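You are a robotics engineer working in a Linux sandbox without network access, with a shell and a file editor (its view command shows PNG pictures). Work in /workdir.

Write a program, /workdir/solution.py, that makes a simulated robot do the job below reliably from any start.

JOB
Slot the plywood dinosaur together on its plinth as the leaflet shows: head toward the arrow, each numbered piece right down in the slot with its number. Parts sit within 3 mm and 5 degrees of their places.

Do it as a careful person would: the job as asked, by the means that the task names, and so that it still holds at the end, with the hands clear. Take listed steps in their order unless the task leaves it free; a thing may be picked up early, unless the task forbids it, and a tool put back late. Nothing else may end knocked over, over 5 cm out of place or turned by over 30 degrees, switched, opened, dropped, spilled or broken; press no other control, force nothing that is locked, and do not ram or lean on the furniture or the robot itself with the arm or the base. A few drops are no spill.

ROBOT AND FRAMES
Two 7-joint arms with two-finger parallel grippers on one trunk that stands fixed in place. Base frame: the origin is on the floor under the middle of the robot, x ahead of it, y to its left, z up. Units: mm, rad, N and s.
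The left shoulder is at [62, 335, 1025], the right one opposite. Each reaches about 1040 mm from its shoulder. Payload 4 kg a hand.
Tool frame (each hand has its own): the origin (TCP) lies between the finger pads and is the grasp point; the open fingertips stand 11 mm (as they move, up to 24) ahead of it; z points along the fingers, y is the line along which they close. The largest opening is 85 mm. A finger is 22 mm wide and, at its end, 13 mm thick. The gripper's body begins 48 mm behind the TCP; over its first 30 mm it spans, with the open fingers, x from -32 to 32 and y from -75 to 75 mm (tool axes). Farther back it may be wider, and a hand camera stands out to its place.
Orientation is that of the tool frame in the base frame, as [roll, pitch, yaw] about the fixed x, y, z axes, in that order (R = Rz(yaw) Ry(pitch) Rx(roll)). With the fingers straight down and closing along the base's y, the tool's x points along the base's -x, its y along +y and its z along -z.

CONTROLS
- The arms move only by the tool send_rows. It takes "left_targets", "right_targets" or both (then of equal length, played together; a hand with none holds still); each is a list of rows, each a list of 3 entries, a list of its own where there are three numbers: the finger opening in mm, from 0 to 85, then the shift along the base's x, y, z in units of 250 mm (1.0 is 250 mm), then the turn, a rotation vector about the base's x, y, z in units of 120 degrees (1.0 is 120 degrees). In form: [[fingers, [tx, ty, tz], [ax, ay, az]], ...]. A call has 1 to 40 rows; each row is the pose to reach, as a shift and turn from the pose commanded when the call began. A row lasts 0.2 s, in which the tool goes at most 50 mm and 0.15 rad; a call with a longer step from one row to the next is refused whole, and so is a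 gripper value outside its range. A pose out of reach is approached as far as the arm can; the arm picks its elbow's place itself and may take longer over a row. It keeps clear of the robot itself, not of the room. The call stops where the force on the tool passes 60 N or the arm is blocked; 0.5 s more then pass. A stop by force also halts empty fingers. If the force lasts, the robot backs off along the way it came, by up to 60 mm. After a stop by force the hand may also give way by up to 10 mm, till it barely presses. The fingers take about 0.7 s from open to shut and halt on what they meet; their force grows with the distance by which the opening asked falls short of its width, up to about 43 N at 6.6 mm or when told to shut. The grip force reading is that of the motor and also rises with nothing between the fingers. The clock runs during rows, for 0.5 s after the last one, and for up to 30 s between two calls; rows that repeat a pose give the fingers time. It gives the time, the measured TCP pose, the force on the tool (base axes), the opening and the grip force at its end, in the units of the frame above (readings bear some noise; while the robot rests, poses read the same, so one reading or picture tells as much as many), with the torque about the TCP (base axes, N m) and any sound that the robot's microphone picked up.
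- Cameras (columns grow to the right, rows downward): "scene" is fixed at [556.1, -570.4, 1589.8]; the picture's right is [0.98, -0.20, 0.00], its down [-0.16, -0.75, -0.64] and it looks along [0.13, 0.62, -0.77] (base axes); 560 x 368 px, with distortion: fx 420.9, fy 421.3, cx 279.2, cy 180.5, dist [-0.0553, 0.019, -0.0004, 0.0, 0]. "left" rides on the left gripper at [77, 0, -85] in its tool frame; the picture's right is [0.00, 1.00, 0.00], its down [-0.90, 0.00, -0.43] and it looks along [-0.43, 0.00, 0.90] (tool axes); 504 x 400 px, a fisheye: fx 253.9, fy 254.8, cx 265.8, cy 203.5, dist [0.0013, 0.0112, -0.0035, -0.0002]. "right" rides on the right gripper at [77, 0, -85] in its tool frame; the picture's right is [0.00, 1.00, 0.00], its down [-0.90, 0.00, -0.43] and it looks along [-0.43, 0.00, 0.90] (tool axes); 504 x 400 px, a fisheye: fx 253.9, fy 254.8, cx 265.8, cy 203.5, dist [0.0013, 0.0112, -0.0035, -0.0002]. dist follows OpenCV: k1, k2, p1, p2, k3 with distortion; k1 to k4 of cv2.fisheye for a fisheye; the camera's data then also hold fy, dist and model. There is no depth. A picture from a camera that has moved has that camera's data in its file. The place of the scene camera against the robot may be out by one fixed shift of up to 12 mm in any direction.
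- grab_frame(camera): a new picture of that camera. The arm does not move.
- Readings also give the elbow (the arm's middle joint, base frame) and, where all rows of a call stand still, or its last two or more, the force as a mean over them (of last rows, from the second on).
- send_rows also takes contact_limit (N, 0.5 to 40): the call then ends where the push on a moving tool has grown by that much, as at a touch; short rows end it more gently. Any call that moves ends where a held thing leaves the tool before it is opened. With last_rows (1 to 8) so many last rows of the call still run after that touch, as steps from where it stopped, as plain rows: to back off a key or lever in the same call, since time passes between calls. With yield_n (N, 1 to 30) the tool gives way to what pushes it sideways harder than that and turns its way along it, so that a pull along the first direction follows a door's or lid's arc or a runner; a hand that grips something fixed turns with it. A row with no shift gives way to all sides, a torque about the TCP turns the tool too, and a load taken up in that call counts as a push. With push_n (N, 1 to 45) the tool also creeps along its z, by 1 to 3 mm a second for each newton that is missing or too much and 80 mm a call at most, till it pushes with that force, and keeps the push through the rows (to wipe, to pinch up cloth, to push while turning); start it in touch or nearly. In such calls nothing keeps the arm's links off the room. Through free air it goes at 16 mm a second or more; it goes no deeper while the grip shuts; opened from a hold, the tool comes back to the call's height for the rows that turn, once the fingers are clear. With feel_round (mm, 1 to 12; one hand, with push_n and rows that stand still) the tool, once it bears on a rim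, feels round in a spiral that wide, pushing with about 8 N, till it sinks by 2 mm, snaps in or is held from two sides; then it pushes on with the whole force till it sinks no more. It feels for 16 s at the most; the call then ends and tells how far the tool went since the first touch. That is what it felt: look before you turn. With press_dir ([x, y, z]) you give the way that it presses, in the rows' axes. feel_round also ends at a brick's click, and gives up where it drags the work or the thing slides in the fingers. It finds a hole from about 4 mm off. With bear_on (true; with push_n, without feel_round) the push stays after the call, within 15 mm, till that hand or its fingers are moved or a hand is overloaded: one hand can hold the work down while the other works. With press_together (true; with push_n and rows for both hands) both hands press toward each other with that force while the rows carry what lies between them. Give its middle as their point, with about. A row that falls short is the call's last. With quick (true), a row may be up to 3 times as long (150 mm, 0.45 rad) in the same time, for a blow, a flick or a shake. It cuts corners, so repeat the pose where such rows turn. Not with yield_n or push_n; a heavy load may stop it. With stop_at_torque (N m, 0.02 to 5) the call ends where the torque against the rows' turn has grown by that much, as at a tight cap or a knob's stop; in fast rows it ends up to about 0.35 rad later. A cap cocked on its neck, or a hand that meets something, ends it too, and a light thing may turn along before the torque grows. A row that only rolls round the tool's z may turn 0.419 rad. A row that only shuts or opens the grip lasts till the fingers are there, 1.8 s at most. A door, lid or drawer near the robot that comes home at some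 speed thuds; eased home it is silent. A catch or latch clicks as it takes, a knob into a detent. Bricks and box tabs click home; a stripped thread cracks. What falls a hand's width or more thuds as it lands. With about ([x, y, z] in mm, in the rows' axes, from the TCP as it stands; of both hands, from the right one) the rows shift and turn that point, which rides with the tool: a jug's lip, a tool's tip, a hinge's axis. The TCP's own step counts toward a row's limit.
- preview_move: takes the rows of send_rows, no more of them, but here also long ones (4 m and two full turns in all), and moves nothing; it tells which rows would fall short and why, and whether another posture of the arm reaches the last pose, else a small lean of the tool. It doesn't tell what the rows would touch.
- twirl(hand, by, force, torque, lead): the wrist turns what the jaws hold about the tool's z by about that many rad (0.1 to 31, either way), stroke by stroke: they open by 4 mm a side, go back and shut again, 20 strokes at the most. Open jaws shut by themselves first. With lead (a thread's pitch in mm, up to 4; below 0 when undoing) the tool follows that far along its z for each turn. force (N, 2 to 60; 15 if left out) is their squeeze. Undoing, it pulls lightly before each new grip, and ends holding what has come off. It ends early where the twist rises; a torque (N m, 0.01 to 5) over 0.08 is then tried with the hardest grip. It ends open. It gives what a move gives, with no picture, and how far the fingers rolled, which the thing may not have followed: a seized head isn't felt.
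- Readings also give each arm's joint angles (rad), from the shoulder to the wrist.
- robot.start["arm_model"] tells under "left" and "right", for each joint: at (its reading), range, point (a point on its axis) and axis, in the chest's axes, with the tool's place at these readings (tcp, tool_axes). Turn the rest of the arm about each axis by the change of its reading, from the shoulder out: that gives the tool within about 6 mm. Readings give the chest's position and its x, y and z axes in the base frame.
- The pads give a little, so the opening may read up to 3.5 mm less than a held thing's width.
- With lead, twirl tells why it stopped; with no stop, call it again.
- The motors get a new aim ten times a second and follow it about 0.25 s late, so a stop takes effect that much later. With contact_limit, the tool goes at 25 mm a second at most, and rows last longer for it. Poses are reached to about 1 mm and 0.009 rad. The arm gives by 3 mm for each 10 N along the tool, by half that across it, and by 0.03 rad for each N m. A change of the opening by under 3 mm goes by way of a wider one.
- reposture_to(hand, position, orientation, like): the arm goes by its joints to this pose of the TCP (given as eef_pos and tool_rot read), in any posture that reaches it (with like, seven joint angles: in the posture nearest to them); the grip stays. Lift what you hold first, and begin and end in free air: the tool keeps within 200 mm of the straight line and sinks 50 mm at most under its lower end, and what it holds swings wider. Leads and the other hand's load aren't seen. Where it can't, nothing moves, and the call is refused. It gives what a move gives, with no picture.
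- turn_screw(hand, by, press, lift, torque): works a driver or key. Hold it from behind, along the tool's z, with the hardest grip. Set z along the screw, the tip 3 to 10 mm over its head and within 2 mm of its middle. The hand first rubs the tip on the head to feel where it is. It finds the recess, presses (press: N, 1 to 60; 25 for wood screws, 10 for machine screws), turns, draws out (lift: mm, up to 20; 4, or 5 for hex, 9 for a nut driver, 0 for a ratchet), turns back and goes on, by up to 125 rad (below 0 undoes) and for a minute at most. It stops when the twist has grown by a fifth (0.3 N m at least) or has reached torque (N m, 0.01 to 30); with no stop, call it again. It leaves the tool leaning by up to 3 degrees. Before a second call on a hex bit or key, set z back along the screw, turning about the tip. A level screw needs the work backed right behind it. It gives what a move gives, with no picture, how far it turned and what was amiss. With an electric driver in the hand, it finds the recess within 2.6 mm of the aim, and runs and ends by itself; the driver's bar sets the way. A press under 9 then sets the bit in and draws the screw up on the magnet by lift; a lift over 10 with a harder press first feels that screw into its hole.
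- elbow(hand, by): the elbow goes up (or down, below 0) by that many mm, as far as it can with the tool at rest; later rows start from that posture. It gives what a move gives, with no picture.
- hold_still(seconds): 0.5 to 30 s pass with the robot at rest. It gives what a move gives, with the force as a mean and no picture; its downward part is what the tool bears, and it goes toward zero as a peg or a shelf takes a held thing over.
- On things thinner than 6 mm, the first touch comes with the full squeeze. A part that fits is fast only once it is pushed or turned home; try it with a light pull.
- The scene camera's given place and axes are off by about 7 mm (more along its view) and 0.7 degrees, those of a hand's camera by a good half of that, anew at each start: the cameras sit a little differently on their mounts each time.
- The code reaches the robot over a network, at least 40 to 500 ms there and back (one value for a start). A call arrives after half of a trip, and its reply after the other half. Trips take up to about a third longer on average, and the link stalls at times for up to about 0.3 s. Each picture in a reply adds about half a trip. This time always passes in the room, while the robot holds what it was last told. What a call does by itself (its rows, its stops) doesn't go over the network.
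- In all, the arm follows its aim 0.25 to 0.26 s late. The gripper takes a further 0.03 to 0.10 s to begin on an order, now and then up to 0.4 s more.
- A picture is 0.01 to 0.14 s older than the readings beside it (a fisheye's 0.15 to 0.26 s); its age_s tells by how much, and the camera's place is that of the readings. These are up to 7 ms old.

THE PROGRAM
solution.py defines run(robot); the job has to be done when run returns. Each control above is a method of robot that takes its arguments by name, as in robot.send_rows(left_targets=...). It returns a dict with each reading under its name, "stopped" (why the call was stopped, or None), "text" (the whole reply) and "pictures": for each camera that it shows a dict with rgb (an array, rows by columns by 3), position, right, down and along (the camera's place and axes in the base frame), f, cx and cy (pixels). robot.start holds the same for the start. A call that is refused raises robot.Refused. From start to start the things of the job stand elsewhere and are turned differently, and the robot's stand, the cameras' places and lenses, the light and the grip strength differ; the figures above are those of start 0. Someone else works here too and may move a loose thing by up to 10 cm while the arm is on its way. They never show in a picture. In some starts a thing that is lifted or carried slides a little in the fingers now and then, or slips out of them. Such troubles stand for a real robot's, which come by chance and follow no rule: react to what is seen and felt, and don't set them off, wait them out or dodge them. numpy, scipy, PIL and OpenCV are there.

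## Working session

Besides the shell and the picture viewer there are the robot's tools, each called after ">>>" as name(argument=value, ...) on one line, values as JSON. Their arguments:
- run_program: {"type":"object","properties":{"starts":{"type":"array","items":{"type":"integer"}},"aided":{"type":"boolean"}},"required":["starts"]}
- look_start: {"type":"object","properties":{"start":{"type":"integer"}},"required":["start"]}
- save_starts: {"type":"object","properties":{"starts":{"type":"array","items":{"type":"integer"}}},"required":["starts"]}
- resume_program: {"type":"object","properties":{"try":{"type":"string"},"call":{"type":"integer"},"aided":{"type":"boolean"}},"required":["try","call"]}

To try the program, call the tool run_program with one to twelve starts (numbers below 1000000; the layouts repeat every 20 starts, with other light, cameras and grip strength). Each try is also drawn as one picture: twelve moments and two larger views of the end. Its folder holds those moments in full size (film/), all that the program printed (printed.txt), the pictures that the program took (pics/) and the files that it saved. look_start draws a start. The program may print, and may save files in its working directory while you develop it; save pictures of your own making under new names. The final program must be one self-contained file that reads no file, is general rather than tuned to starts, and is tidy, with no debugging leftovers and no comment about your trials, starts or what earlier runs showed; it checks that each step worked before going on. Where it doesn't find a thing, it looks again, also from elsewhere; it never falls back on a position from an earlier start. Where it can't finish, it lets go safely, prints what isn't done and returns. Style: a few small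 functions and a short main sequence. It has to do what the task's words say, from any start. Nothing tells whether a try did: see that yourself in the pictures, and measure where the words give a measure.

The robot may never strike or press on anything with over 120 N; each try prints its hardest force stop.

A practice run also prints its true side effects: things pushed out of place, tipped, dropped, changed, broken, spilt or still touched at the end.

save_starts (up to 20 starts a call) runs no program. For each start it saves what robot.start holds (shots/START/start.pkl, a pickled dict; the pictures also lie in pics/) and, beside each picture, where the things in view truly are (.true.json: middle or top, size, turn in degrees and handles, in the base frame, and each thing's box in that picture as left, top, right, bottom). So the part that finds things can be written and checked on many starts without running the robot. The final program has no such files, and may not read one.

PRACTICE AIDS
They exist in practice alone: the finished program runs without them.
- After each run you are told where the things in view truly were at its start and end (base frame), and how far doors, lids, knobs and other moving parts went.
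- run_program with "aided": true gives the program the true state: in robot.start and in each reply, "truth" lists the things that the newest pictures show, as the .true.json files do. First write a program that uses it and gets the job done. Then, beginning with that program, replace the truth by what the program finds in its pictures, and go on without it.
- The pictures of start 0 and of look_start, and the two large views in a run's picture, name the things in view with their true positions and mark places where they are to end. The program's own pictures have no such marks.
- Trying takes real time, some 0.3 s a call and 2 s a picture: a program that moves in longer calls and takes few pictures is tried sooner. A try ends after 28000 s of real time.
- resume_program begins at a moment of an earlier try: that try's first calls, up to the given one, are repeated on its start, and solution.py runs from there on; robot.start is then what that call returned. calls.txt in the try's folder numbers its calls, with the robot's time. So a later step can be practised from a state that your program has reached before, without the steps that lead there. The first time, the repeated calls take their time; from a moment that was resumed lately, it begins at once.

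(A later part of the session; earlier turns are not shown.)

View /workdir/v/scenes0.png

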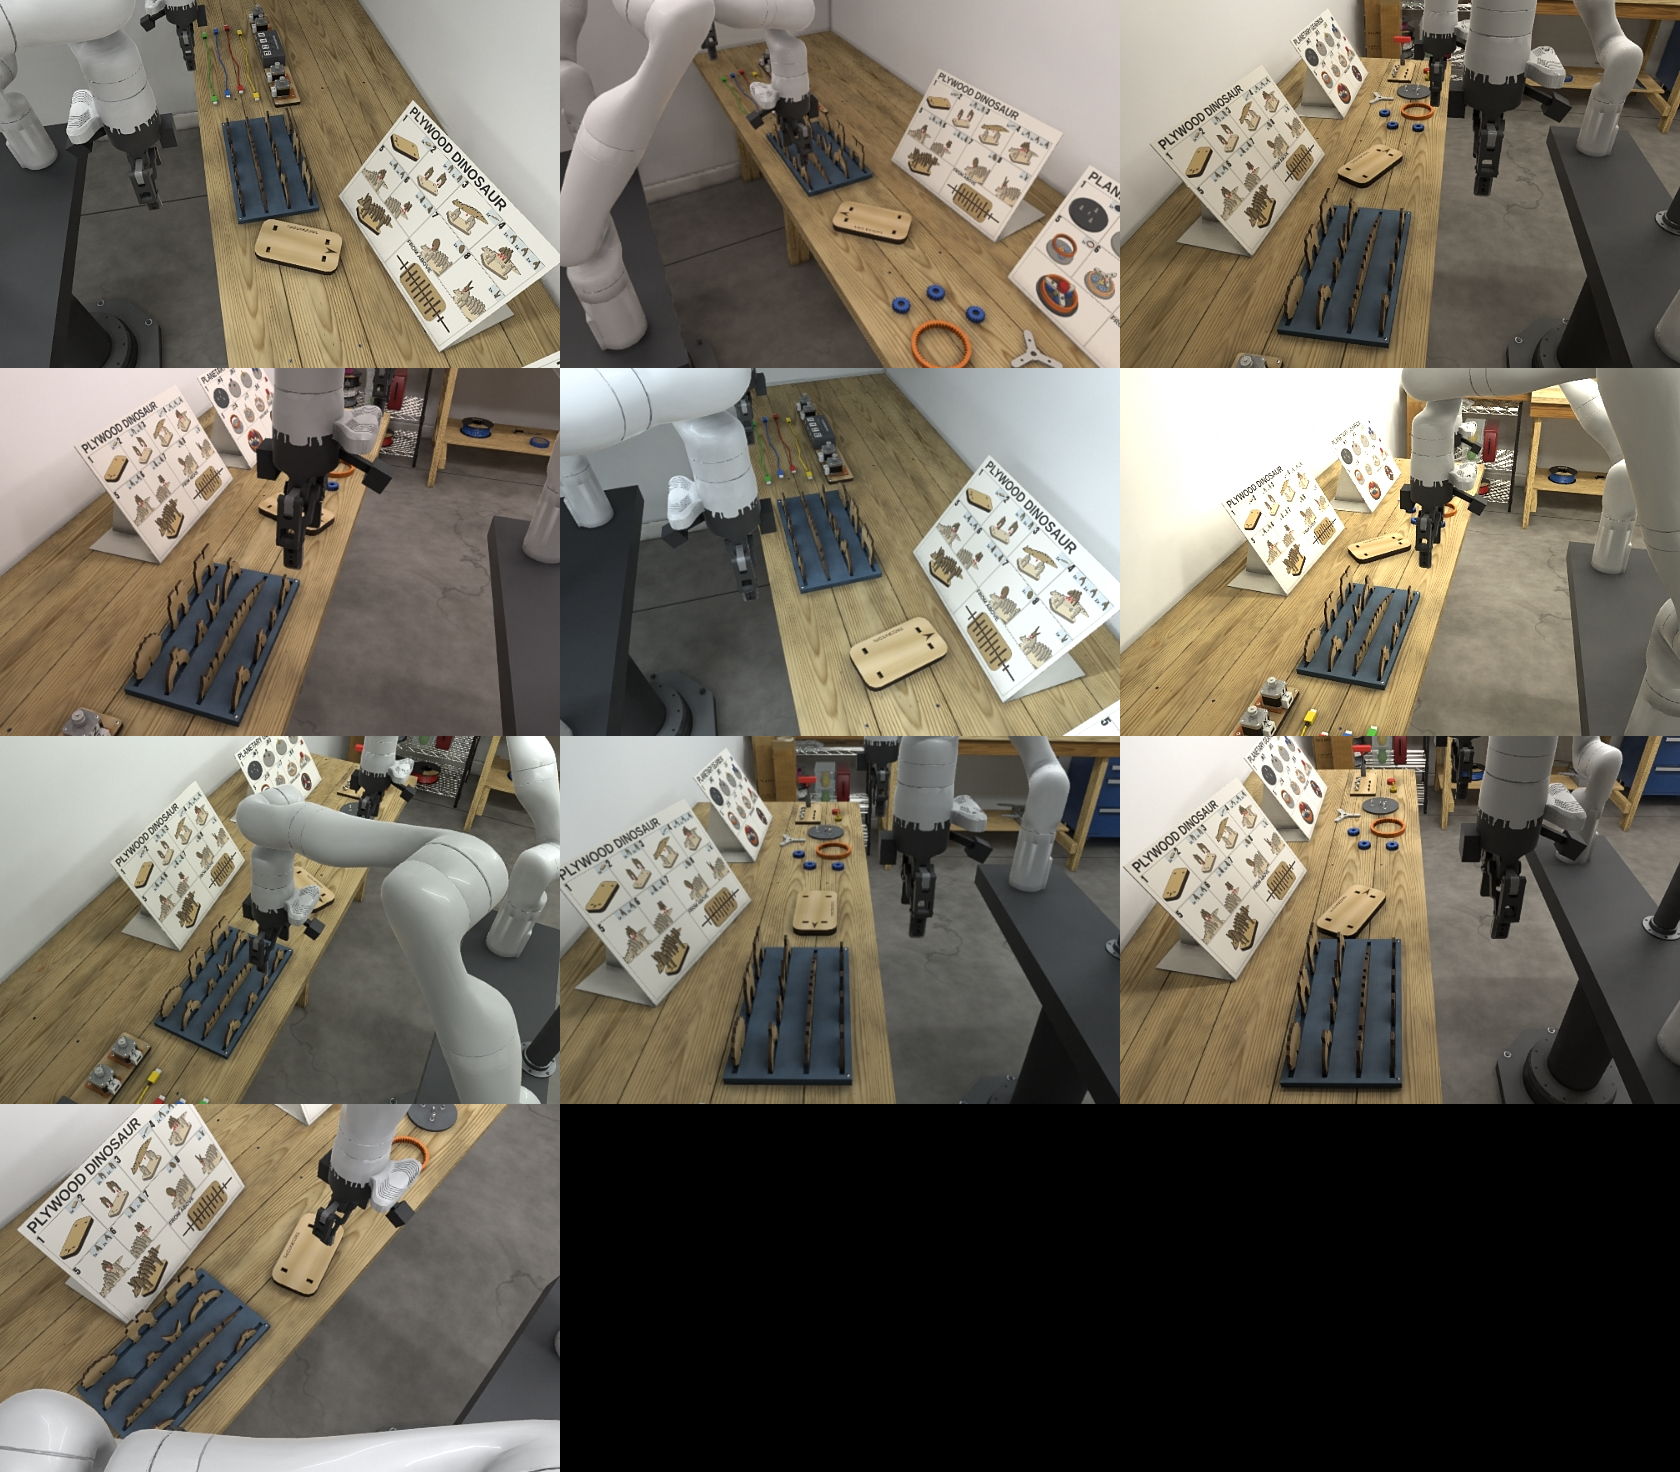

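View /workdir/v/scenes10.png

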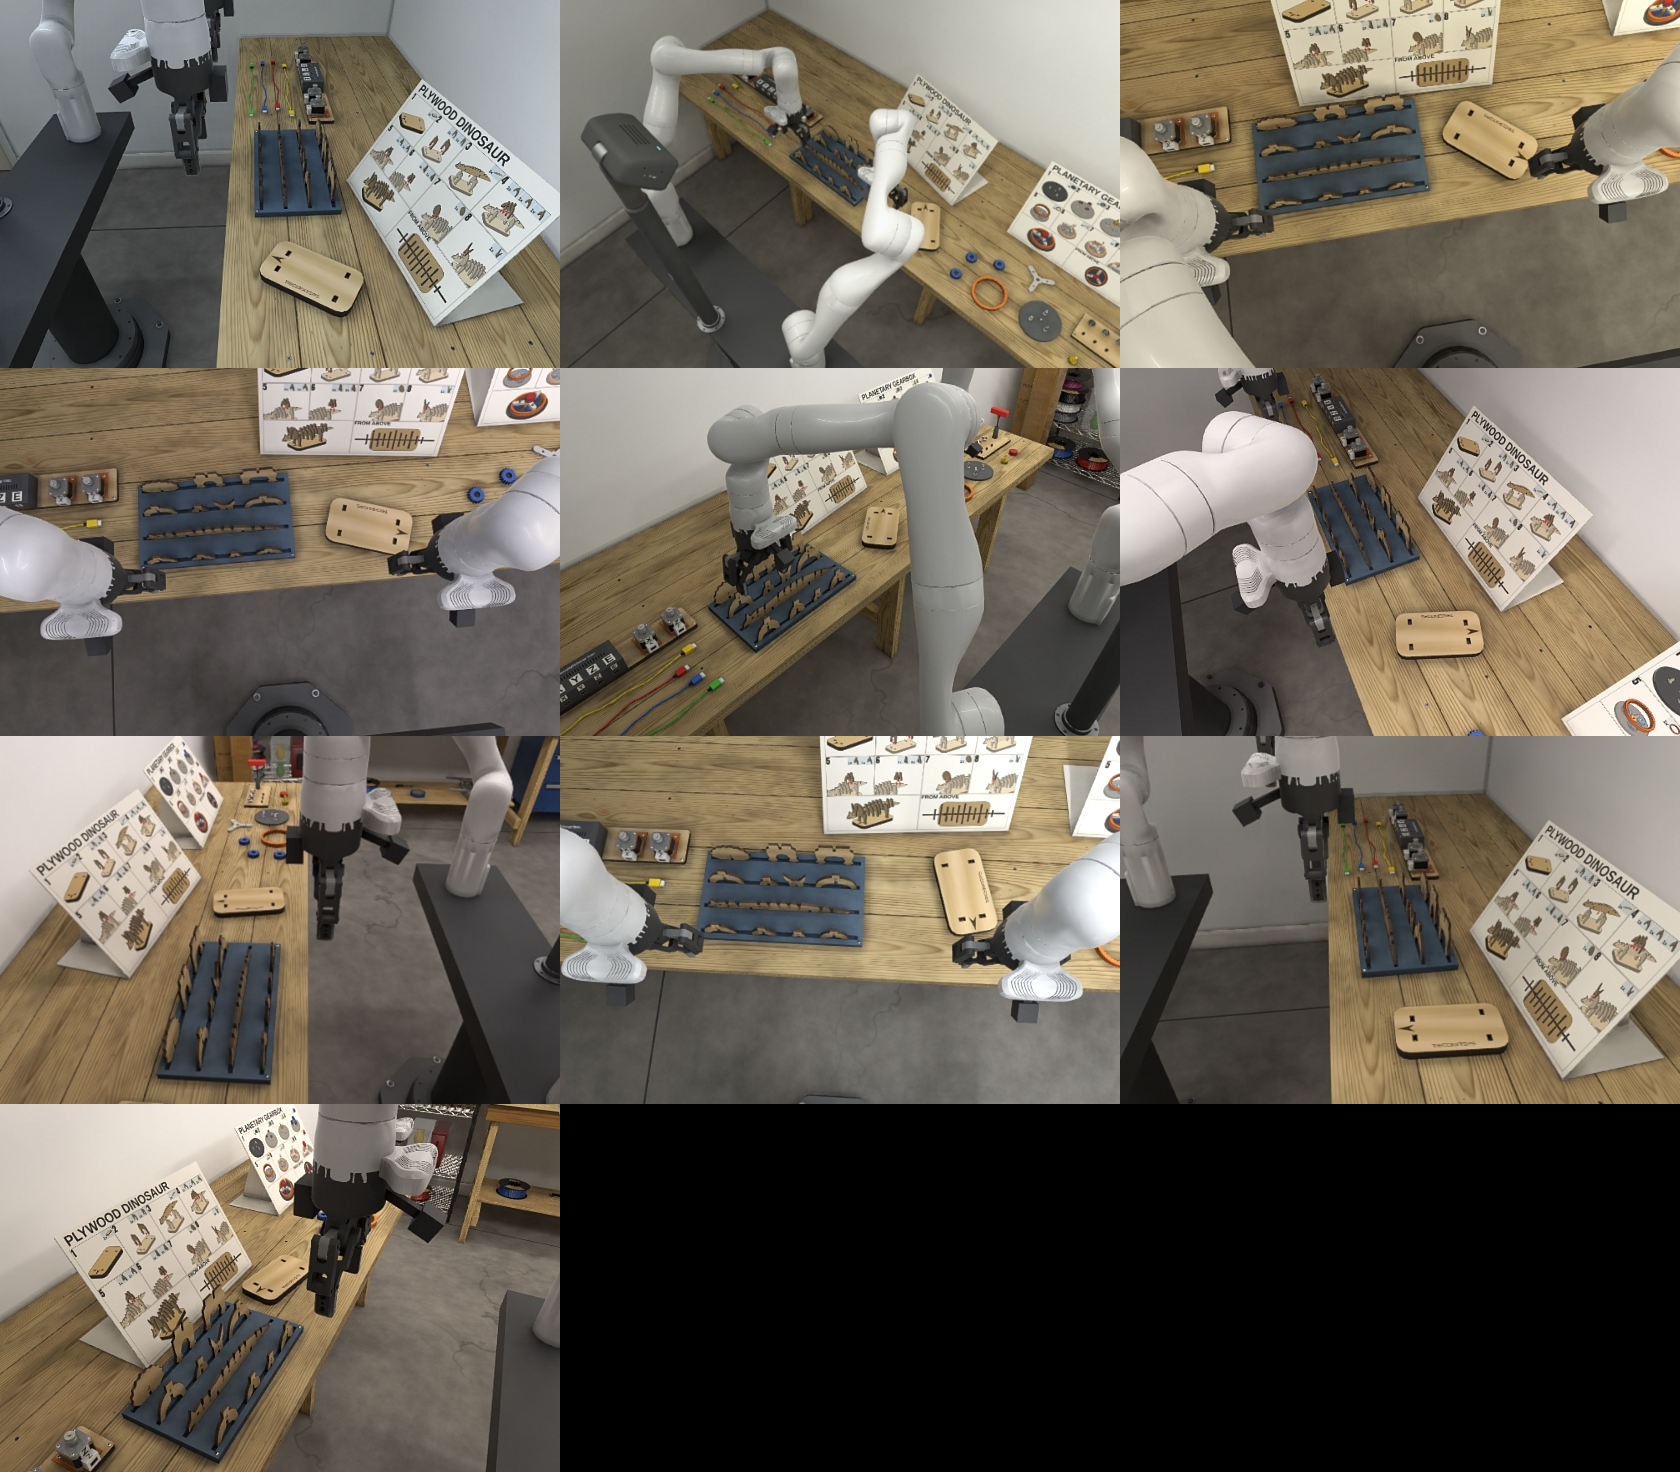

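View /workdir/v/s0.png

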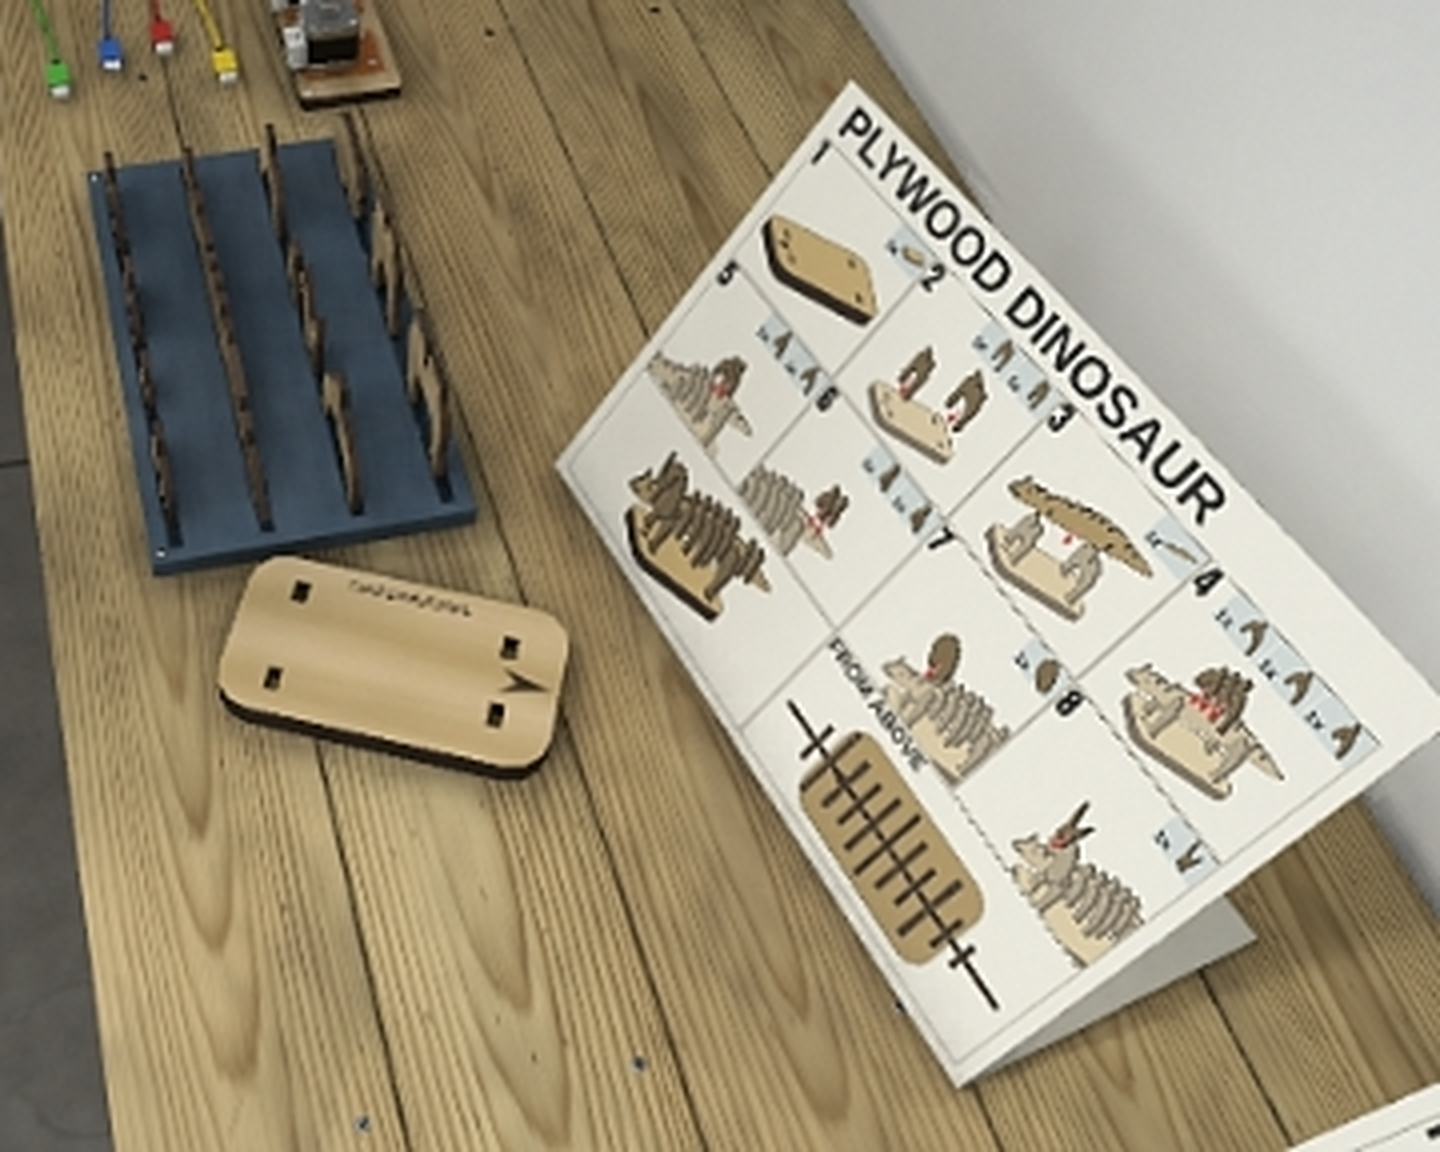

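```bash
cd /workdir; cat > tab.py <<'E'
import json,pickle,numpy as np
for s in range(20):
    T={}
    for c in ('scene','left','right'):
        for t in json.load(open(f'shots/{s}/pics/000_{c}.true.json'))['things']: T[t['name']]=t
    st=pickle.load(open(f'shots/{s}/start.pkl','rb'))
    sp=T['dinosaur spine']; pl=T['model plinth']
    print(s,'plinth',pl['centre'],pl['yaw'],pl['size'],'spine',sp['centre'],sp['yaw'],'L',st['left_eef_pos'],st['left_tool_rot'],'R',st['right_eef_pos'],st['right_tool_rot'], st['chest position'])
    a=np.radians(sp['yaw']); R=np.array([[np.cos(a),np.sin(a)],[-np.sin(a),np.cos(a)]])
    out=[]
    for n in ['fore leg piece','hind leg piece','horn piece','neck frill','shoulder rib','chest rib','belly rib','flank rib','loin rib','large tail bone','small tail bone']:
        if n in T:
            t=T[n]; d=R@(np.array(t['centre'][:2])-sp['centre'][:2]); out.append(f"{n[:5]}({d[0]:.0f},{d[1]:.0f},{t['yaw']-sp['yaw']:.0f},{t['size'][0]:.0f})")
    print('    ',' '.join(out))
E
python3 tab.py
```

```text
0 plinth [697.0, -93.0, 749.0] 154.0 [190.0, 104.0, 18.0] spine [643.0, 175.0, 772.0] -90.0 L [518.4, 353.0, 987.3] [3.142, 0.0, -3.142] R [444.9, -116.1, 1071.8] [3.142, 0.0, 3.142] [-0.1, -0.0, 1024.9]
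     fore (-4,112,0,66) hind (108,112,0,82) horn (29,56,0,46) neck (-118,112,0,86) shoul(116,-56,0,60) chest(-122,56,0,76) belly(114,56,0,90) flank(-122,-56,0,68) loin (-30,-56,0,52) large(-32,56,0,40) small(42,-56,0,30)
1 plinth [671.0, -275.0, 749.0] -45.0 [190.0, 104.0, 18.0] spine [643.0, 75.0, 772.0] -90.0 L [421.1, 184.9, 1087.4] [-3.142, 0.0, -3.142] R [496.8, -220.4, 982.4] [-3.142, 0.0, 3.141] [0.1, 0.0, 1024.8]
     fore (-4,112,0,66) hind (108,112,0,82) horn (29,56,0,46) neck (-118,112,0,86) shoul(116,-56,0,60) chest(-122,56,0,76) belly(114,56,0,90) flank(-122,-56,0,68) loin (-30,-56,0,52) large(-32,56,0,40) small(42,-56,0,30)
2 plinth [706.0, -144.0, 749.0] 62.0 [190.0, 104.0, 18.0] spine [643.0, 225.0, 772.0] -90.0 L [448.5, 306.8, 1062.4] [-3.141, 0.0, -3.141] R [532.3, -109.6, 988.5] [-3.142, 0.0, 3.14] [-0.0, 0.1, 1024.7]
     fore (-4,112,0,66) hind (108,112,0,82) horn (29,56,0,46) neck (-118,112,0,86) shoul(116,-56,0,60) chest(-122,56,0,76) belly(114,56,0,90) flank(-122,-56,0,68) loin (-30,-56,0,52) large(-32,56,0,40) small(42,-56,0,30)
3 plinth [653.0, -310.0, 749.0] -23.0 [190.0, 104.0, 18.0] spine [643.0, 125.0, 772.0] -90.0 L [501.9, 208.7, 1046.7] [-3.142, 0.0, 3.142] R [469.1, -274.9, 1062.9] [-3.141, 0.002, 3.14] [0.1, -0.1, 1024.7]
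     fore (-4,112,0,66) hind (108,112,0,82) horn (29,56,0,46) neck (-118,112,0,86) shoul(116,-56,0,60) chest(-122,56,0,76) belly(114,56,0,90) flank(-122,-56,0,68) loin (-30,-56,0,52) large(-32,56,0,40) small(42,-56,0,30)
4 plinth [733.0, -311.0, 749.0] -168.0 [190.0, 104.0, 18.0] spine [643.0, 75.0, 772.0] -90.0 L [520.6, 155.9, 1033.8] [-3.141, 0.0, 3.141] R [473.5, -267.3, 1025.1] [-3.142, 0.002, 3.14] [-0.0, 0.3, 1025.0]
     fore (-4,112,0,66) hind (108,112,0,82) horn (29,56,0,46) neck (-118,112,0,86) shoul(116,-56,0,60) chest(-122,56,0,76) belly(114,56,0,90) flank(-122,-56,0,68) loin (-30,-56,0,52) large(-32,56,0,40) small(42,-56,0,30)
5 plinth [750.0, -267.0, 749.0] 44.0 [190.0, 104.0, 18.0] spine [643.0, 125.0, 772.0] -90.0 L [494.4, 225.8, 1049.8] [-3.142, 0.0, 3.141] R [551.0, -299.3, 984.6] [-3.141, 0.0, 3.141] [-0.1, -0.1, 1024.9]
     fore (-4,112,0,66) hind (108,112,0,82) horn (29,56,0,46) neck (-118,112,0,86) shoul(116,-56,0,60) chest(-122,56,0,76) belly(114,56,0,90) flank(-122,-56,0,68) loin (-30,-56,0,52) large(-32,56,0,40) small(42,-56,0,30)
6 plinth [645.0, -292.0, 749.0] -27.0 [190.0, 104.0, 18.0] spine [643.0, 125.0, 772.0] -90.0 L [513.4, 177.9, 1017.2] [3.141, 0.0, 3.142] R [474.0, -266.4, 1059.1] [3.142, 0.002, 3.14] [0.0, 0.0, 1024.8]
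     fore (-4,112,0,66) hind (108,112,0,82) horn (29,56,0,46) neck (-118,112,0,86) shoul(116,-56,0,60) chest(-122,56,0,76) belly(114,56,0,90) flank(-122,-56,0,68) loin (-30,-56,0,52) large(-32,56,0,40) small(42,-56,0,30)
7 plinth [649.0, -161.0, 749.0] -90.0 [190.0, 104.0, 18.0] spine [643.0, 175.0, 772.0] -90.0 L [485.3, 244.3, 990.6] [3.142, 0.0, 3.141] R [501.8, -209.0, 1005.3] [3.142, 0.0, -3.141] [0.0, -0.1, 1024.9]
     fore (-4,112,0,66) hind (108,112,0,82) horn (29,56,0,46) neck (-118,112,0,86) shoul(116,-56,0,60) chest(-122,56,0,76) belly(114,56,0,90) flank(-122,-56,0,68) loin (-30,-56,0,52) large(-32,56,0,40) small(42,-56,0,30)
8 plinth [689.0, -60.0, 749.0] 65.0 [190.0, 104.0, 18.0] spine [643.0, 225.0, 772.0] -90.0 L [447.7, 308.4, 1043.7] [-3.141, 0.002, 3.141] R [453.7, -75.1, 1061.0] [-3.142, 0.0, 3.14] [-0.1, 0.2, 1024.9]
     fore (-4,112,0,66) hind (108,112,0,82) horn (29,56,0,46) neck (-118,112,0,86) shoul(116,-56,0,60) chest(-122,56,0,76) belly(114,56,0,90) flank(-122,-56,0,68) loin (-30,-56,0,52) large(-32,56,0,40) small(42,-56,0,30)
9 plinth [618.0, -131.0, 749.0] 105.0 [190.0, 104.0, 18.0] spine [643.0, 225.0, 772.0] -90.0 L [475.9, 373.5, 1030.9] [3.141, 0.0, 3.14] R [534.6, -99.0, 1013.5] [3.142, 0.0, 3.14] [0.0, 0.1, 1024.9]
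     fore (-4,112,0,66) hind (108,112,0,82) horn (29,56,0,46) neck (-118,112,0,86) shoul(116,-56,0,60) chest(-122,56,0,76) belly(114,56,0,90) flank(-122,-56,0,68) loin (-30,-56,0,52) large(-32,56,0,40) small(42,-56,0,30)
10 plinth [680.0, -228.0, 749.0] -33.0 [190.0, 104.0, 18.0] spine [643.0, 125.0, 772.0] -90.0 L [485.2, 245.0, 1021.7] [-3.141, 0.0, 3.141] R [497.0, -220.1, 1051.9] [-3.141, 0.002, 3.14] [0.1, 0.1, 1024.8]
     fore (-4,112,0,66) hind (108,112,0,82) horn (29,56,0,46) neck (-118,112,0,86) shoul(116,-56,0,60) chest(-122,56,0,76) belly(114,56,0,90) flank(-122,-56,0,68) loin (-30,-56,0,52) large(-32,56,0,40) small(42,-56,0,30)
11 plinth [674.0, -292.0, 749.0] -145.0 [190.0, 104.0, 18.0] spine [643.0, 125.0, 772.0] -90.0 L [513.3, 178.0, 1000.3] [-3.142, 0.002, -3.142] R [493.3, -228.5, 1058.1] [3.141, 0.002, 3.14] [-0.1, -0.1, 1024.9]
     fore (-4,112,0,66) hind (108,112,0,82) horn (29,56,0,46) neck (-118,112,0,86) shoul(116,-56,0,60) chest(-122,56,0,76) belly(114,56,0,90) flank(-122,-56,0,68) loin (-30,-56,0,52) large(-32,56,0,40) small(42,-56,0,30)
12 plinth [656.0, -92.0, 749.0] 50.0 [190.0, 104.0, 18.0] spine [643.0, 225.0, 772.0] -90.0 L [505.4, 371.1, 1034.7] [-3.142, 0.002, 3.14] R [525.8, -136.1, 1021.7] [3.14, 0.0, -3.142] [0.1, 0.1, 1025.0]
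     fore (-4,112,0,66) hind (108,112,0,82) horn (29,56,0,46) neck (-118,112,0,86) shoul(116,-56,0,60) chest(-122,56,0,76) belly(114,56,0,90) flank(-122,-56,0,68) loin (-30,-56,0,52) large(-32,56,0,40) small(42,-56,0,30)
13 plinth [627.0, -223.0, 749.0] 73.0 [190.0, 104.0, 18.0] spine [643.0, 125.0, 772.0] -90.0 L [492.0, 230.5, 1060.2] [3.141, 0.0, 3.14] R [486.7, -241.8, 1047.2] [-3.142, 0.002, 3.14] [0.0, 0.1, 1024.6]
     fore (-4,112,0,66) hind (108,112,0,82) horn (29,56,0,46) neck (-118,112,0,86) shoul(116,-56,0,60) chest(-122,56,0,76) belly(114,56,0,90) flank(-122,-56,0,68) loin (-30,-56,0,52) large(-32,56,0,40) small(42,-56,0,30)
14 plinth [667.0, -218.0, 749.0] 125.0 [190.0, 104.0, 18.0] spine [643.0, 175.0, 772.0] -90.0 L [523.9, 330.6, 1006.3] [3.141, 0.002, 3.142] R [492.7, -229.7, 1010.6] [-3.142, 0.002, 3.14] [0.1, 0.0, 1024.8]
     fore (-4,112,0,66) hind (108,112,0,82) horn (29,56,0,46) neck (-118,112,0,86) shoul(116,-56,0,60) chest(-122,56,0,76) belly(114,56,0,90) flank(-122,-56,0,68) loin (-30,-56,0,52) large(-32,56,0,40) small(42,-56,0,30)
15 plinth [716.0, -261.0, 749.0] 158.0 [190.0, 104.0, 18.0] spine [643.0, 125.0, 772.0] -90.0 L [527.9, 261.3, 1008.1] [3.141, 0.0, 3.141] R [483.3, -249.0, 997.7] [3.141, 0.002, 3.141] [0.0, -0.1, 1024.6]
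     fore (-4,112,0,66) hind (108,112,0,82) horn (29,56,0,46) neck (-118,112,0,86) shoul(116,-56,0,60) chest(-122,56,0,76) belly(114,56,0,90) flank(-122,-56,0,68) loin (-30,-56,0,52) large(-32,56,0,40) small(42,-56,0,30)
16 plinth [666.0, -222.0, 749.0] -171.0 [190.0, 104.0, 18.0] spine [643.0, 125.0, 772.0] -90.0 L [497.0, 219.5, 1062.6] [-3.141, 0.0, 3.142] R [490.0, -235.4, 1025.9] [3.141, 0.002, 3.14] [-0.0, -0.1, 1024.7]
     fore (-4,112,0,66) hind (108,112,0,82) horn (29,56,0,46) neck (-118,112,0,86) shoul(116,-56,0,60) chest(-122,56,0,76) belly(114,56,0,90) flank(-122,-56,0,68) loin (-30,-56,0,52) large(-32,56,0,40) small(42,-56,0,30)
17 plinth [704.0, -268.0, 749.0] 12.0 [190.0, 104.0, 18.0] spine [643.0, 125.0, 772.0] -90.0 L [481.7, 251.4, 1044.7] [-3.141, 0.0, -3.141] R [488.2, -239.0, 1031.6] [-3.142, 0.002, 3.14] [0.1, 0.0, 1024.9]
     fore (-4,112,0,66) hind (108,112,0,82) horn (29,56,0,46) neck (-118,112,0,86) shoul(116,-56,0,60) chest(-122,56,0,76) belly(114,56,0,90) flank(-122,-56,0,68) loin (-30,-56,0,52) large(-32,56,0,40) small(42,-56,0,30)
18 plinth [712.0, -217.0, 749.0] -4.0 [190.0, 104.0, 18.0] spine [643.0, 125.0, 772.0] -90.0 L [420.0, 187.3, 1087.7] [3.141, 0.0, 3.14] R [512.6, -181.2, 1038.7] [-3.141, 0.0, -3.142] [0.1, -0.1, 1024.9]
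     fore (-4,112,0,66) hind (108,112,0,82) horn (29,56,0,46) neck (-118,112,0,86) shoul(116,-56,0,60) chest(-122,56,0,76) belly(114,56,0,90) flank(-122,-56,0,68) loin (-30,-56,0,52) large(-32,56,0,40) small(42,-56,0,30)
19 plinth [702.0, -245.0, 749.0] -101.0 [190.0, 104.0, 18.0] spine [643.0, 75.0, 772.0] -90.0 L [432.2, 157.1, 1083.4] [-3.141, 0.0, 3.141] R [519.9, -268.4, 998.6] [-3.141, 0.0, -3.141] [0.1, -0.0, 1024.8]
     fore (-4,112,0,66) hind (108,112,0,82) horn (29,56,0,46) neck (-118,112,0,86) shoul(116,-56,0,60) chest(-122,56,0,76) belly(114,56,0,90) flank(-122,-56,0,68) loin (-30,-56,0,52) large(-32,56,0,40) small(42,-56,0,30)
```

>>> look_start(start=17)

```text
time_s: 0.0
left_eef_pos: [481.7, 251.4, 1044.7]
left_tool_rot: [-3.141, 0.0, -3.141]
left_ft_force: [1.0, 0.1, 0.1]
left_wrist_torque: [-0.02, 0.02, 0.0]
left_grip_width: 85.3
left_finger_force: 0.1
left_joint angles: [-0.091, 0.323, -0.379, 1.497, 0.12, 1.344, 2.845]
left_elbow: [193.6, 348.3, 1421.0]
right_eef_pos: [488.2, -239.0, 1031.6]
right_tool_rot: [-3.142, 0.002, 3.14]
right_ft_force: [0.1, 0.4, 0.0]
right_wrist_torque: [0.0, 0.02, -0.03]
right_grip_width: 85.0
right_finger_force: 0.1
right_joint angles: [-0.466, 0.541, -1.103, 1.487, 0.485, 1.408, 2.484]
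right_elbow: [243.8, -431.4, 1386.8]
chest position: [0.1, 0.0, 1024.9]
chest axes: [[1.0, -0.0004, 0.0], [0.0004, 1.0, 0.0], [0.0, 0.0, 1.0]]
pictures: runs/002_start17/pics/000_scene.png, runs/002_start17/pics/000_right.png, runs/002_start17/pics/000_left.png
```

View /workdir/runs/002_start17/pics/000_scene.png

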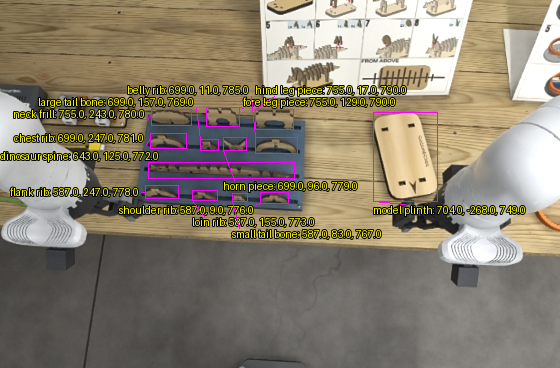

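```bash
cd /workdir; python3 -c "
from PIL import Image
W=Image.new('RGB',(504*4,400*3))
for i,s in enumerate([1,4,5,7,12,17]):
    W.paste(Image.open(f'shots/{s}/pics/000_left.png'),((i%2)*1008+504,(i//2)*400))
    W.paste(Image.open(f'shots/{s}/pics/000_right.png'),((i%2)*1008,(i//2)*400))
W.save('v/h.png')
"
```

```text
(no output)
```

View /workdir/v/h.png

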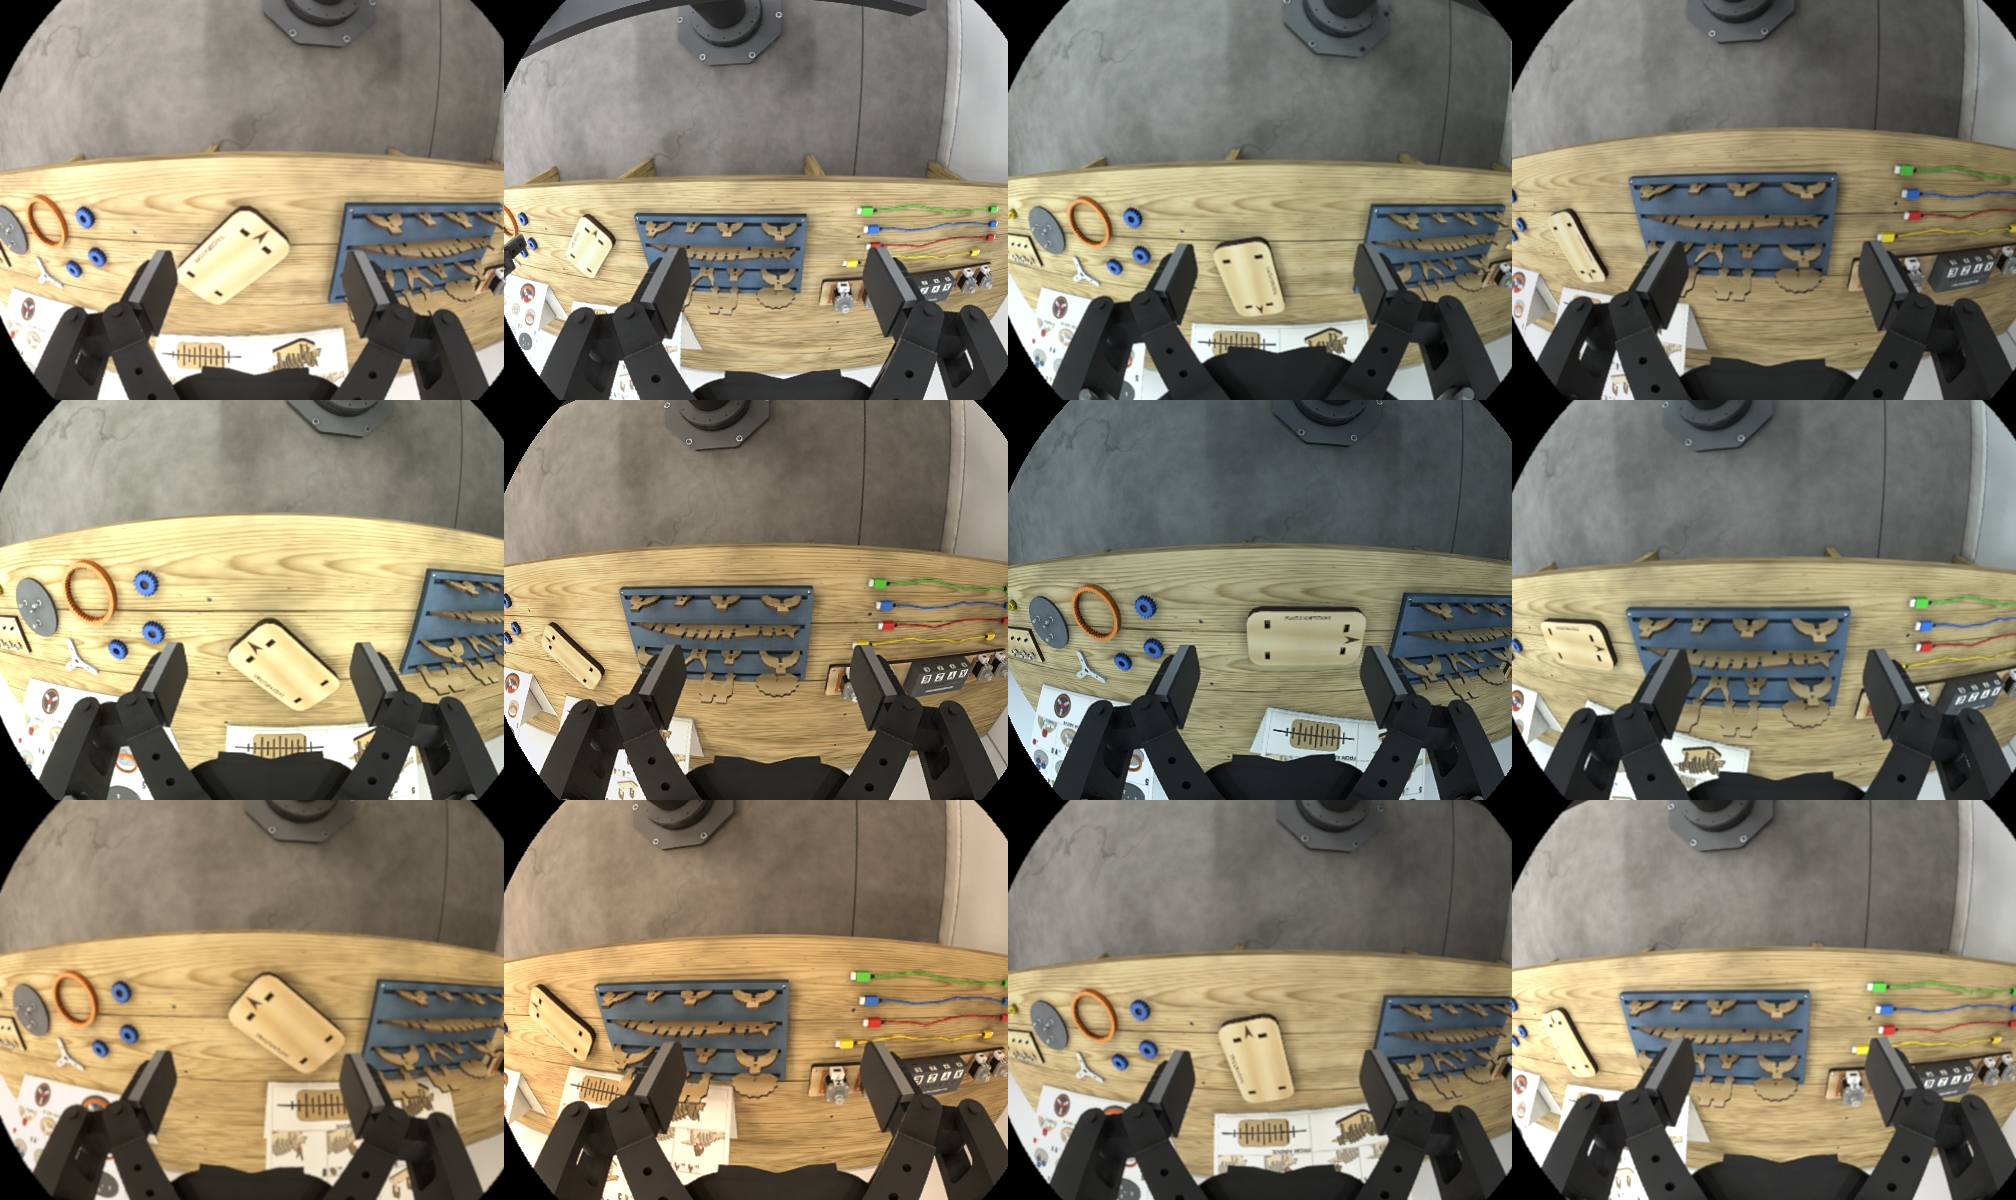

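```bash
cd /workdir; cat > base.py <<'E'
import numpy as np, cv2, pickle
from scipy.spatial.transform import Rotation as Rot

def project(cam, P):
    P=np.asarray(P,float); d=P-np.asarray(cam['position'])
    x,y,z=d@np.asarray(cam['right']),d@np.asarray(cam['down']),d@np.asarray(cam['along'])
    k=cam['dist']
    if cam['model']=='fisheye':
        r=np.hypot(x,y)+1e-12; t=np.arctan2(r,z); t2=t*t
        s=t*(1+t2*(k[0]+t2*(k[1]+t2*(k[2]+t2*k[3]))))/r
        u,v=x*s,y*s
    else:
        a,b=x/z,y/z; r2=a*a+b*b; s=1+r2*(k[0]+r2*(k[1]+r2*k[4]))
        u=a*s+2*k[2]*a*b+k[3]*(r2+2*a*a); v=b*s+k[2]*(r2+2*b*b)+2*k[3]*a*b
    return np.stack([cam['f']*u+cam['cx'],cam['fy']*v+cam['cy']],-1)
def rays(cam, uv):
    uv=np.asarray(uv,float).reshape(-1,1,2)
    K=np.array([[cam['f'],0,cam['cx']],[0,cam['fy'],cam['cy']],[0,0,1]])
    D=np.array(cam['dist'],float)
    n=(cv2.fisheye.undistortPoints(uv,K,D) if cam['model']=='fisheye' else cv2.undistortPoints(uv,K,D)).reshape(-1,2)
    d=n[:,:1]*np.asarray(cam['right'])+n[:,1:]*np.asarray(cam['down'])+np.asarray(cam['along'])
    return d/np.linalg.norm(d,axis=1,keepdims=True)
def onz(cam,uv,z):
    d=rays(cam,uv); p=np.asarray(cam['position']); return p+d*((z-p[2])/d[:,2:])
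E
python3 -c "
from base import *
s=pickle.load(open('shots/0/start.pkl','rb'))['pictures']['scene']
b=onz(s,[[200+555/4,80+465/4],[200+957/4,80+1087/4]],740);print(b, np.linalg.norm(b[0]-b[1]))
d=rays(s,[[200+850/4,80+80/4]])[0]; e=(b[1]-b[0]);e/=np.linalg.norm(e)
t=((b[0]-s['position'])@e)/(d@e); print(s['position']+t*d)
print(onz(s,[[200+1255/4,80+937/4]],740))
s=pickle.load(open('shots/17/start.pkl','rb'))['pictures']['scene']
b=onz(s,[[263,98],[447,94]],740);print(b, np.linalg.norm(b[0]-b[1]))
"

```

```text
[[ 835.74419526   37.19552482  740.        ]
 [ 920.08819613 -377.26340422  740.        ]] 422.95403337121473
[ 981.22494716   66.80142254 1004.9013659 ]
[[1108.64930885 -339.61887591  740.        ]]
[[ 831.40923617   33.13605843  740.        ]
 [ 861.59196924 -393.51208668  740.        ]] 427.7144340597315
```

```bash
cd /workdir; cat > mv.py <<'E'
import numpy as np, cv2, pickle
from scipy.spatial.transform import Rotation as Rot
CAM_P=np.array([77.,0,-85]); 
CAM_R=np.array([[0,1,0],[-0.9031,0,-0.4294],[-0.4294,0,0.9031]]).T  # cols right,down,along in tool
class Arm:
    def __init__(s,robot,h):
        s.r,s.h=robot,h; s.p=np.array(robot.start[h+'_eef_pos'],float); s.R=Rot.from_euler('xyz',robot.start[h+'_tool_rot']); s.g=85.
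    def go(s,p=None,R=None,g=None,step=45,**kw):
        p=s.p if p is None else np.array(p,float); R=s.R if R is None else R; g=s.g if g is None else g
        d=p-s.p; w=(R*s.R.inv()).as_rotvec()
        n=max(1,int(np.ceil(max(np.linalg.norm(d)/step,np.linalg.norm(w)/0.14))))
        rows=[[float(g),list(d*k/n/250),list(w*k/n/np.radians(120))] for k in range(1,n+1)]
        o=s.r.send_rows(**{s.h+'_targets':rows},**kw)
        s.p,s.R,s.g=p,R,g
        if o['stopped']:
            print('STOP',o['stopped']); s.p=np.array(o[s.h+'_eef_pos']); s.R=Rot.from_euler('xyz',o[s.h+'_tool_rot'])
        return o
    def jump(s,p,R):
        o=s.r.reposture_to(hand=s.h,position=list(map(float,p)),orientation=list(map(float,R.as_euler('xyz'))))
        s.p,s.R=np.array(p,float),R
        return o
def campose(pos,along,down):
    along=np.array(along,float);along/=np.linalg.norm(along); down=np.array(down,float); down-=along*(down@along); down/=np.linalg.norm(down)
    C=np.array([np.cross(down,along),down,along]).T
    R=Rot.from_matrix(C@CAM_R.T)
    return np.array(pos)-R.apply(CAM_P),R
def down(yaw): return Rot.from_euler('xyz',[np.pi,0,np.pi+yaw])
E
cat > e1.py <<'E'
def run(robot):
    log=[]
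    L,Rr=Arm(robot,'left'),Arm(robot,'right')
    def snap(h,tag):
        o=robot.grab_frame(camera=h); log.append((tag,o)); print(tag,o[h+'_eef_pos'],o[h+'_tool_rot'],o[h+'_joint angles'],list(o['pictures']))
        return o
    o=L.go(L.p+[0,0,10]); print(o['text']); print(o.keys(), o.get('pictures') and list(o['pictures']))
    # plinth
    for k,(p,y) in enumerate([((704,-268,830),0),((744,-268,800),0),((704,-268,830),np.pi/2),((704,-268,830),-np.pi/2)]):
        try:
            if k==0: Rr.go((704,-268,950),down(y))
            if k==3: Rr.go(None,down(0))
            o=Rr.go(p,down(y)); snap('right',f'plinth{k}')
        except robot.Refused as e: print(e)
    Rr.go((650,-268,1000),down(0))
    b0=np.array([831.4,33.1,740]); b1=np.array([861.6,-393.5,740]); e=(b1-b0)/np.linalg.norm(b1-b0); back=np.cross([0,0,1],e)
    up=back*0.5+np.array([0,0,0.866]); n=back*0.866-np.array([0,0,0.5])
    for k,(a,b,d) in enumerate([(210,150,260),(60,220,165),(160,220,165),(260,220,165),(360,220,165),(360,130,165),(260,130,165),(160,130,165),(60,130,165),(110,90,165),(310,90,165)]):
        p,R=campose(b0+e*a+up*b-n*d,n,-up)
        try:
            if k==0: Rr.jump(p,R)
            else: Rr.go(p,R)
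            snap('right',f'leaf{k}')
        except robot.Refused as ex: print(ex)
    Rr.go(Rr.p+[-100,0,100])
    # rack
    for k,(x,y) in enumerate([(700,125),(700,25),(700,225),(640,225),(640,125),(640,25),(760,25),(760,125),(760,225)]):
        L.go((x,y,880),down(0)); snap('left',f'rack{k}')
    pickle.dump(log,open('log.pkl','wb'))
E
cat mv.py e1.py > solution.py
```

```text
(no output)
```

>>> run_program(starts=[17], aided=true)

```text
start 17: the program crashed; ended at 4 s after 4 calls; force stops 0; side effects: none; picture: runs/003_start17/film.png
truly, at the start (base frame, mm): model plinth middle [704.0, -268.0, 749.0], turned 12.0 degrees; fore leg piece middle [755.0, 129.0, 790.0], turned -90.0 degrees; hind leg piece middle [755.0, 17.0, 790.0], turned -90.0 degrees; dinosaur spine middle [643.0, 125.0, 772.0], turned -90.0 degrees; horn piece middle [699.0, 96.0, 779.0], turned -90.0 degrees; neck frill middle [755.0, 243.0, 780.0], turned -90.0 degrees; shoulder rib middle [587.0, 9.0, 776.0], turned -90.0 degrees; chest rib middle [699.0, 247.0, 781.0], turned -90.0 degrees; belly rib middle [699.0, 11.0, 785.0], turned -90.0 degrees; flank rib middle [587.0, 247.0, 778.0], turned -90.0 degrees; loin rib middle [587.0, 155.0, 773.0], turned -90.0 degrees; large tail bone middle [699.0, 157.0, 769.0], turned -90.0 degrees; small tail bone middle [587.0, 83.0, 767.0], turned -90.0 degrees; green plug middle [562.0, 416.0, 746.0], turned 180.0 degrees; blue plug middle [605.0, 438.0, 746.0], turned 180.0 degrees; planet gear middle [596.0, -480.0, 747.0], turned -90.0 degrees
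truly, at the end (base frame, mm): model plinth middle [704.0, -268.0, 749.0], turned 12.0 degrees; fore leg piece middle [755.0, 129.0, 790.0], turned -90.0 degrees; hind leg piece middle [755.0, 17.0, 790.0], turned -90.0 degrees; dinosaur spine middle [643.0, 125.0, 772.0], turned -90.0 degrees; horn piece middle [699.0, 96.0, 779.0], turned -90.0 degrees; neck frill middle [755.0, 243.0, 780.0], turned -90.0 degrees; shoulder rib middle [587.0, 9.0, 776.0], turned -90.0 degrees; chest rib middle [699.0, 247.0, 781.0], turned -90.0 degrees; belly rib middle [699.0, 11.0, 785.0], turned -90.0 degrees; flank rib middle [587.0, 247.0, 778.0], turned -90.0 degrees; loin rib middle [587.0, 155.0, 773.0], turned -90.0 degrees; large tail bone middle [699.0, 157.0, 769.0], turned -90.0 degrees; small tail bone middle [587.0, 83.0, 767.0], turned -90.0 degrees; planet gear middle [681.0, -485.0, 747.0], turned -83.0 degrees; plywood dinosaur leaflet middle [939.0, -157.0, 873.0], turned -86.0 degrees; planet gear middle [596.0, -480.0, 747.0], turned -90.0 degrees
time_s: 0.8
left_eef_pos: [480.4, 251.9, 1056.0]
left_tool_rot: [-3.141, 0.002, -3.141]
left_ft_force: [0.0, 0.2, 0.5]
left_wrist_torque: [0.0, -0.01, 0.0]
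left_grip_width: 85.3
left_finger_force: 0.0
left_joint angles: [-0.093, 0.314, -0.38, 1.473, 0.117, 1.375, 2.848]
left_elbow: [183.3, 346.6, 1425.3]
right_eef_pos: [488.2, -239.0, 1031.6]
right_tool_rot: [-3.142, 0.002, 3.14]
right_ft_force: [0.8, 0.0, -0.4]
right_wrist_torque: [-0.02, -0.02, -0.01]
right_grip_width: 85.0
right_finger_force: 0.0
right_joint angles: [-0.466, 0.541, -1.103, 1.487, 0.485, 1.408, 2.484]
right_elbow: [243.8, -431.4, 1386.8]
left joints allow a turn about the tool's z of: [1.047, -6.283]
chest position: [0.1, 0.0, 1024.9]
chest axes: [[1.0, 0.0, 0.0], [0.0, 1.0, 0.0], [0.0, 0.0, 1.0]]
dict_keys(['stopped', 'text', 'time_s', 'left_eef_pos', 'left_tool_rot', 'left_ft_force', 'left_wrist_torque', 'left_grip_width', 'left_finger_force', 'left_joint angles', 'left_elbow', 'right_eef_pos', 'right_tool_rot', 'right_ft_force', 'right_wrist_torque', 'right_grip_width', 'right_finger_force', 'right_joint angles', 'right_elbow', "left joints allow a turn about the tool's z of", 'chest position', 'chest axes', 'truth', 'pictures']) {}
Traceback (most recent call last):
  File "solution.py", line 40, in run
    o=Rr.go(p,down(y)); snap('right',f'plinth{k}')
                        ~~~~^^^^^^^^^^^^^^^^^^^^^^
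  File "solution.py", line 32, in snap
    o=robot.grab_frame(camera=h); log.append((tag,o)); print(tag,o[h+'_eef_pos'],o[h+'_tool_rot'],o[h+'_joint angles'],list(o['pictures']))
                                                                 ~^^^^^^^^^^^^^^
KeyError: 'right_eef_pos'
```

```bash
cd /workdir; python3 - <<'E'
s=open('e1.py').read()
s=s.replace("""log.append((tag,o)); print(tag,o[h+'_eef_pos'],o[h+'_tool_rot'],o[h+'_joint angles'],list(o['pictures']))""","""A=L if h=='left' else Rr; q=A.o; log.append((tag,o,q)); print(tag,np.round(A.p,1),q[h+'_eef_pos'],q[h+'_tool_rot'],q[h+'_joint angles'],list(o))""")
s=s.replace("o=L.go(L.p+[0,0,10]); print(o['text']); print(o.keys(), o.get('pictures') and list(o['pictures']))","pass")
open('e1.py','w').write(s)
s=open('mv.py').read()
s=s.replace("s.p,s.R,s.g=p,R,g","s.p,s.R,s.g=p,R,g; s.o=o").replace("s.p,s.R=np.array(p,float),R\n","s.p,s.R=np.array(p,float),R; s.o=o\n")
open('mv.py','w').write(s)
E
cat mv.py e1.py > solution.py
```

```text
(no output)
```

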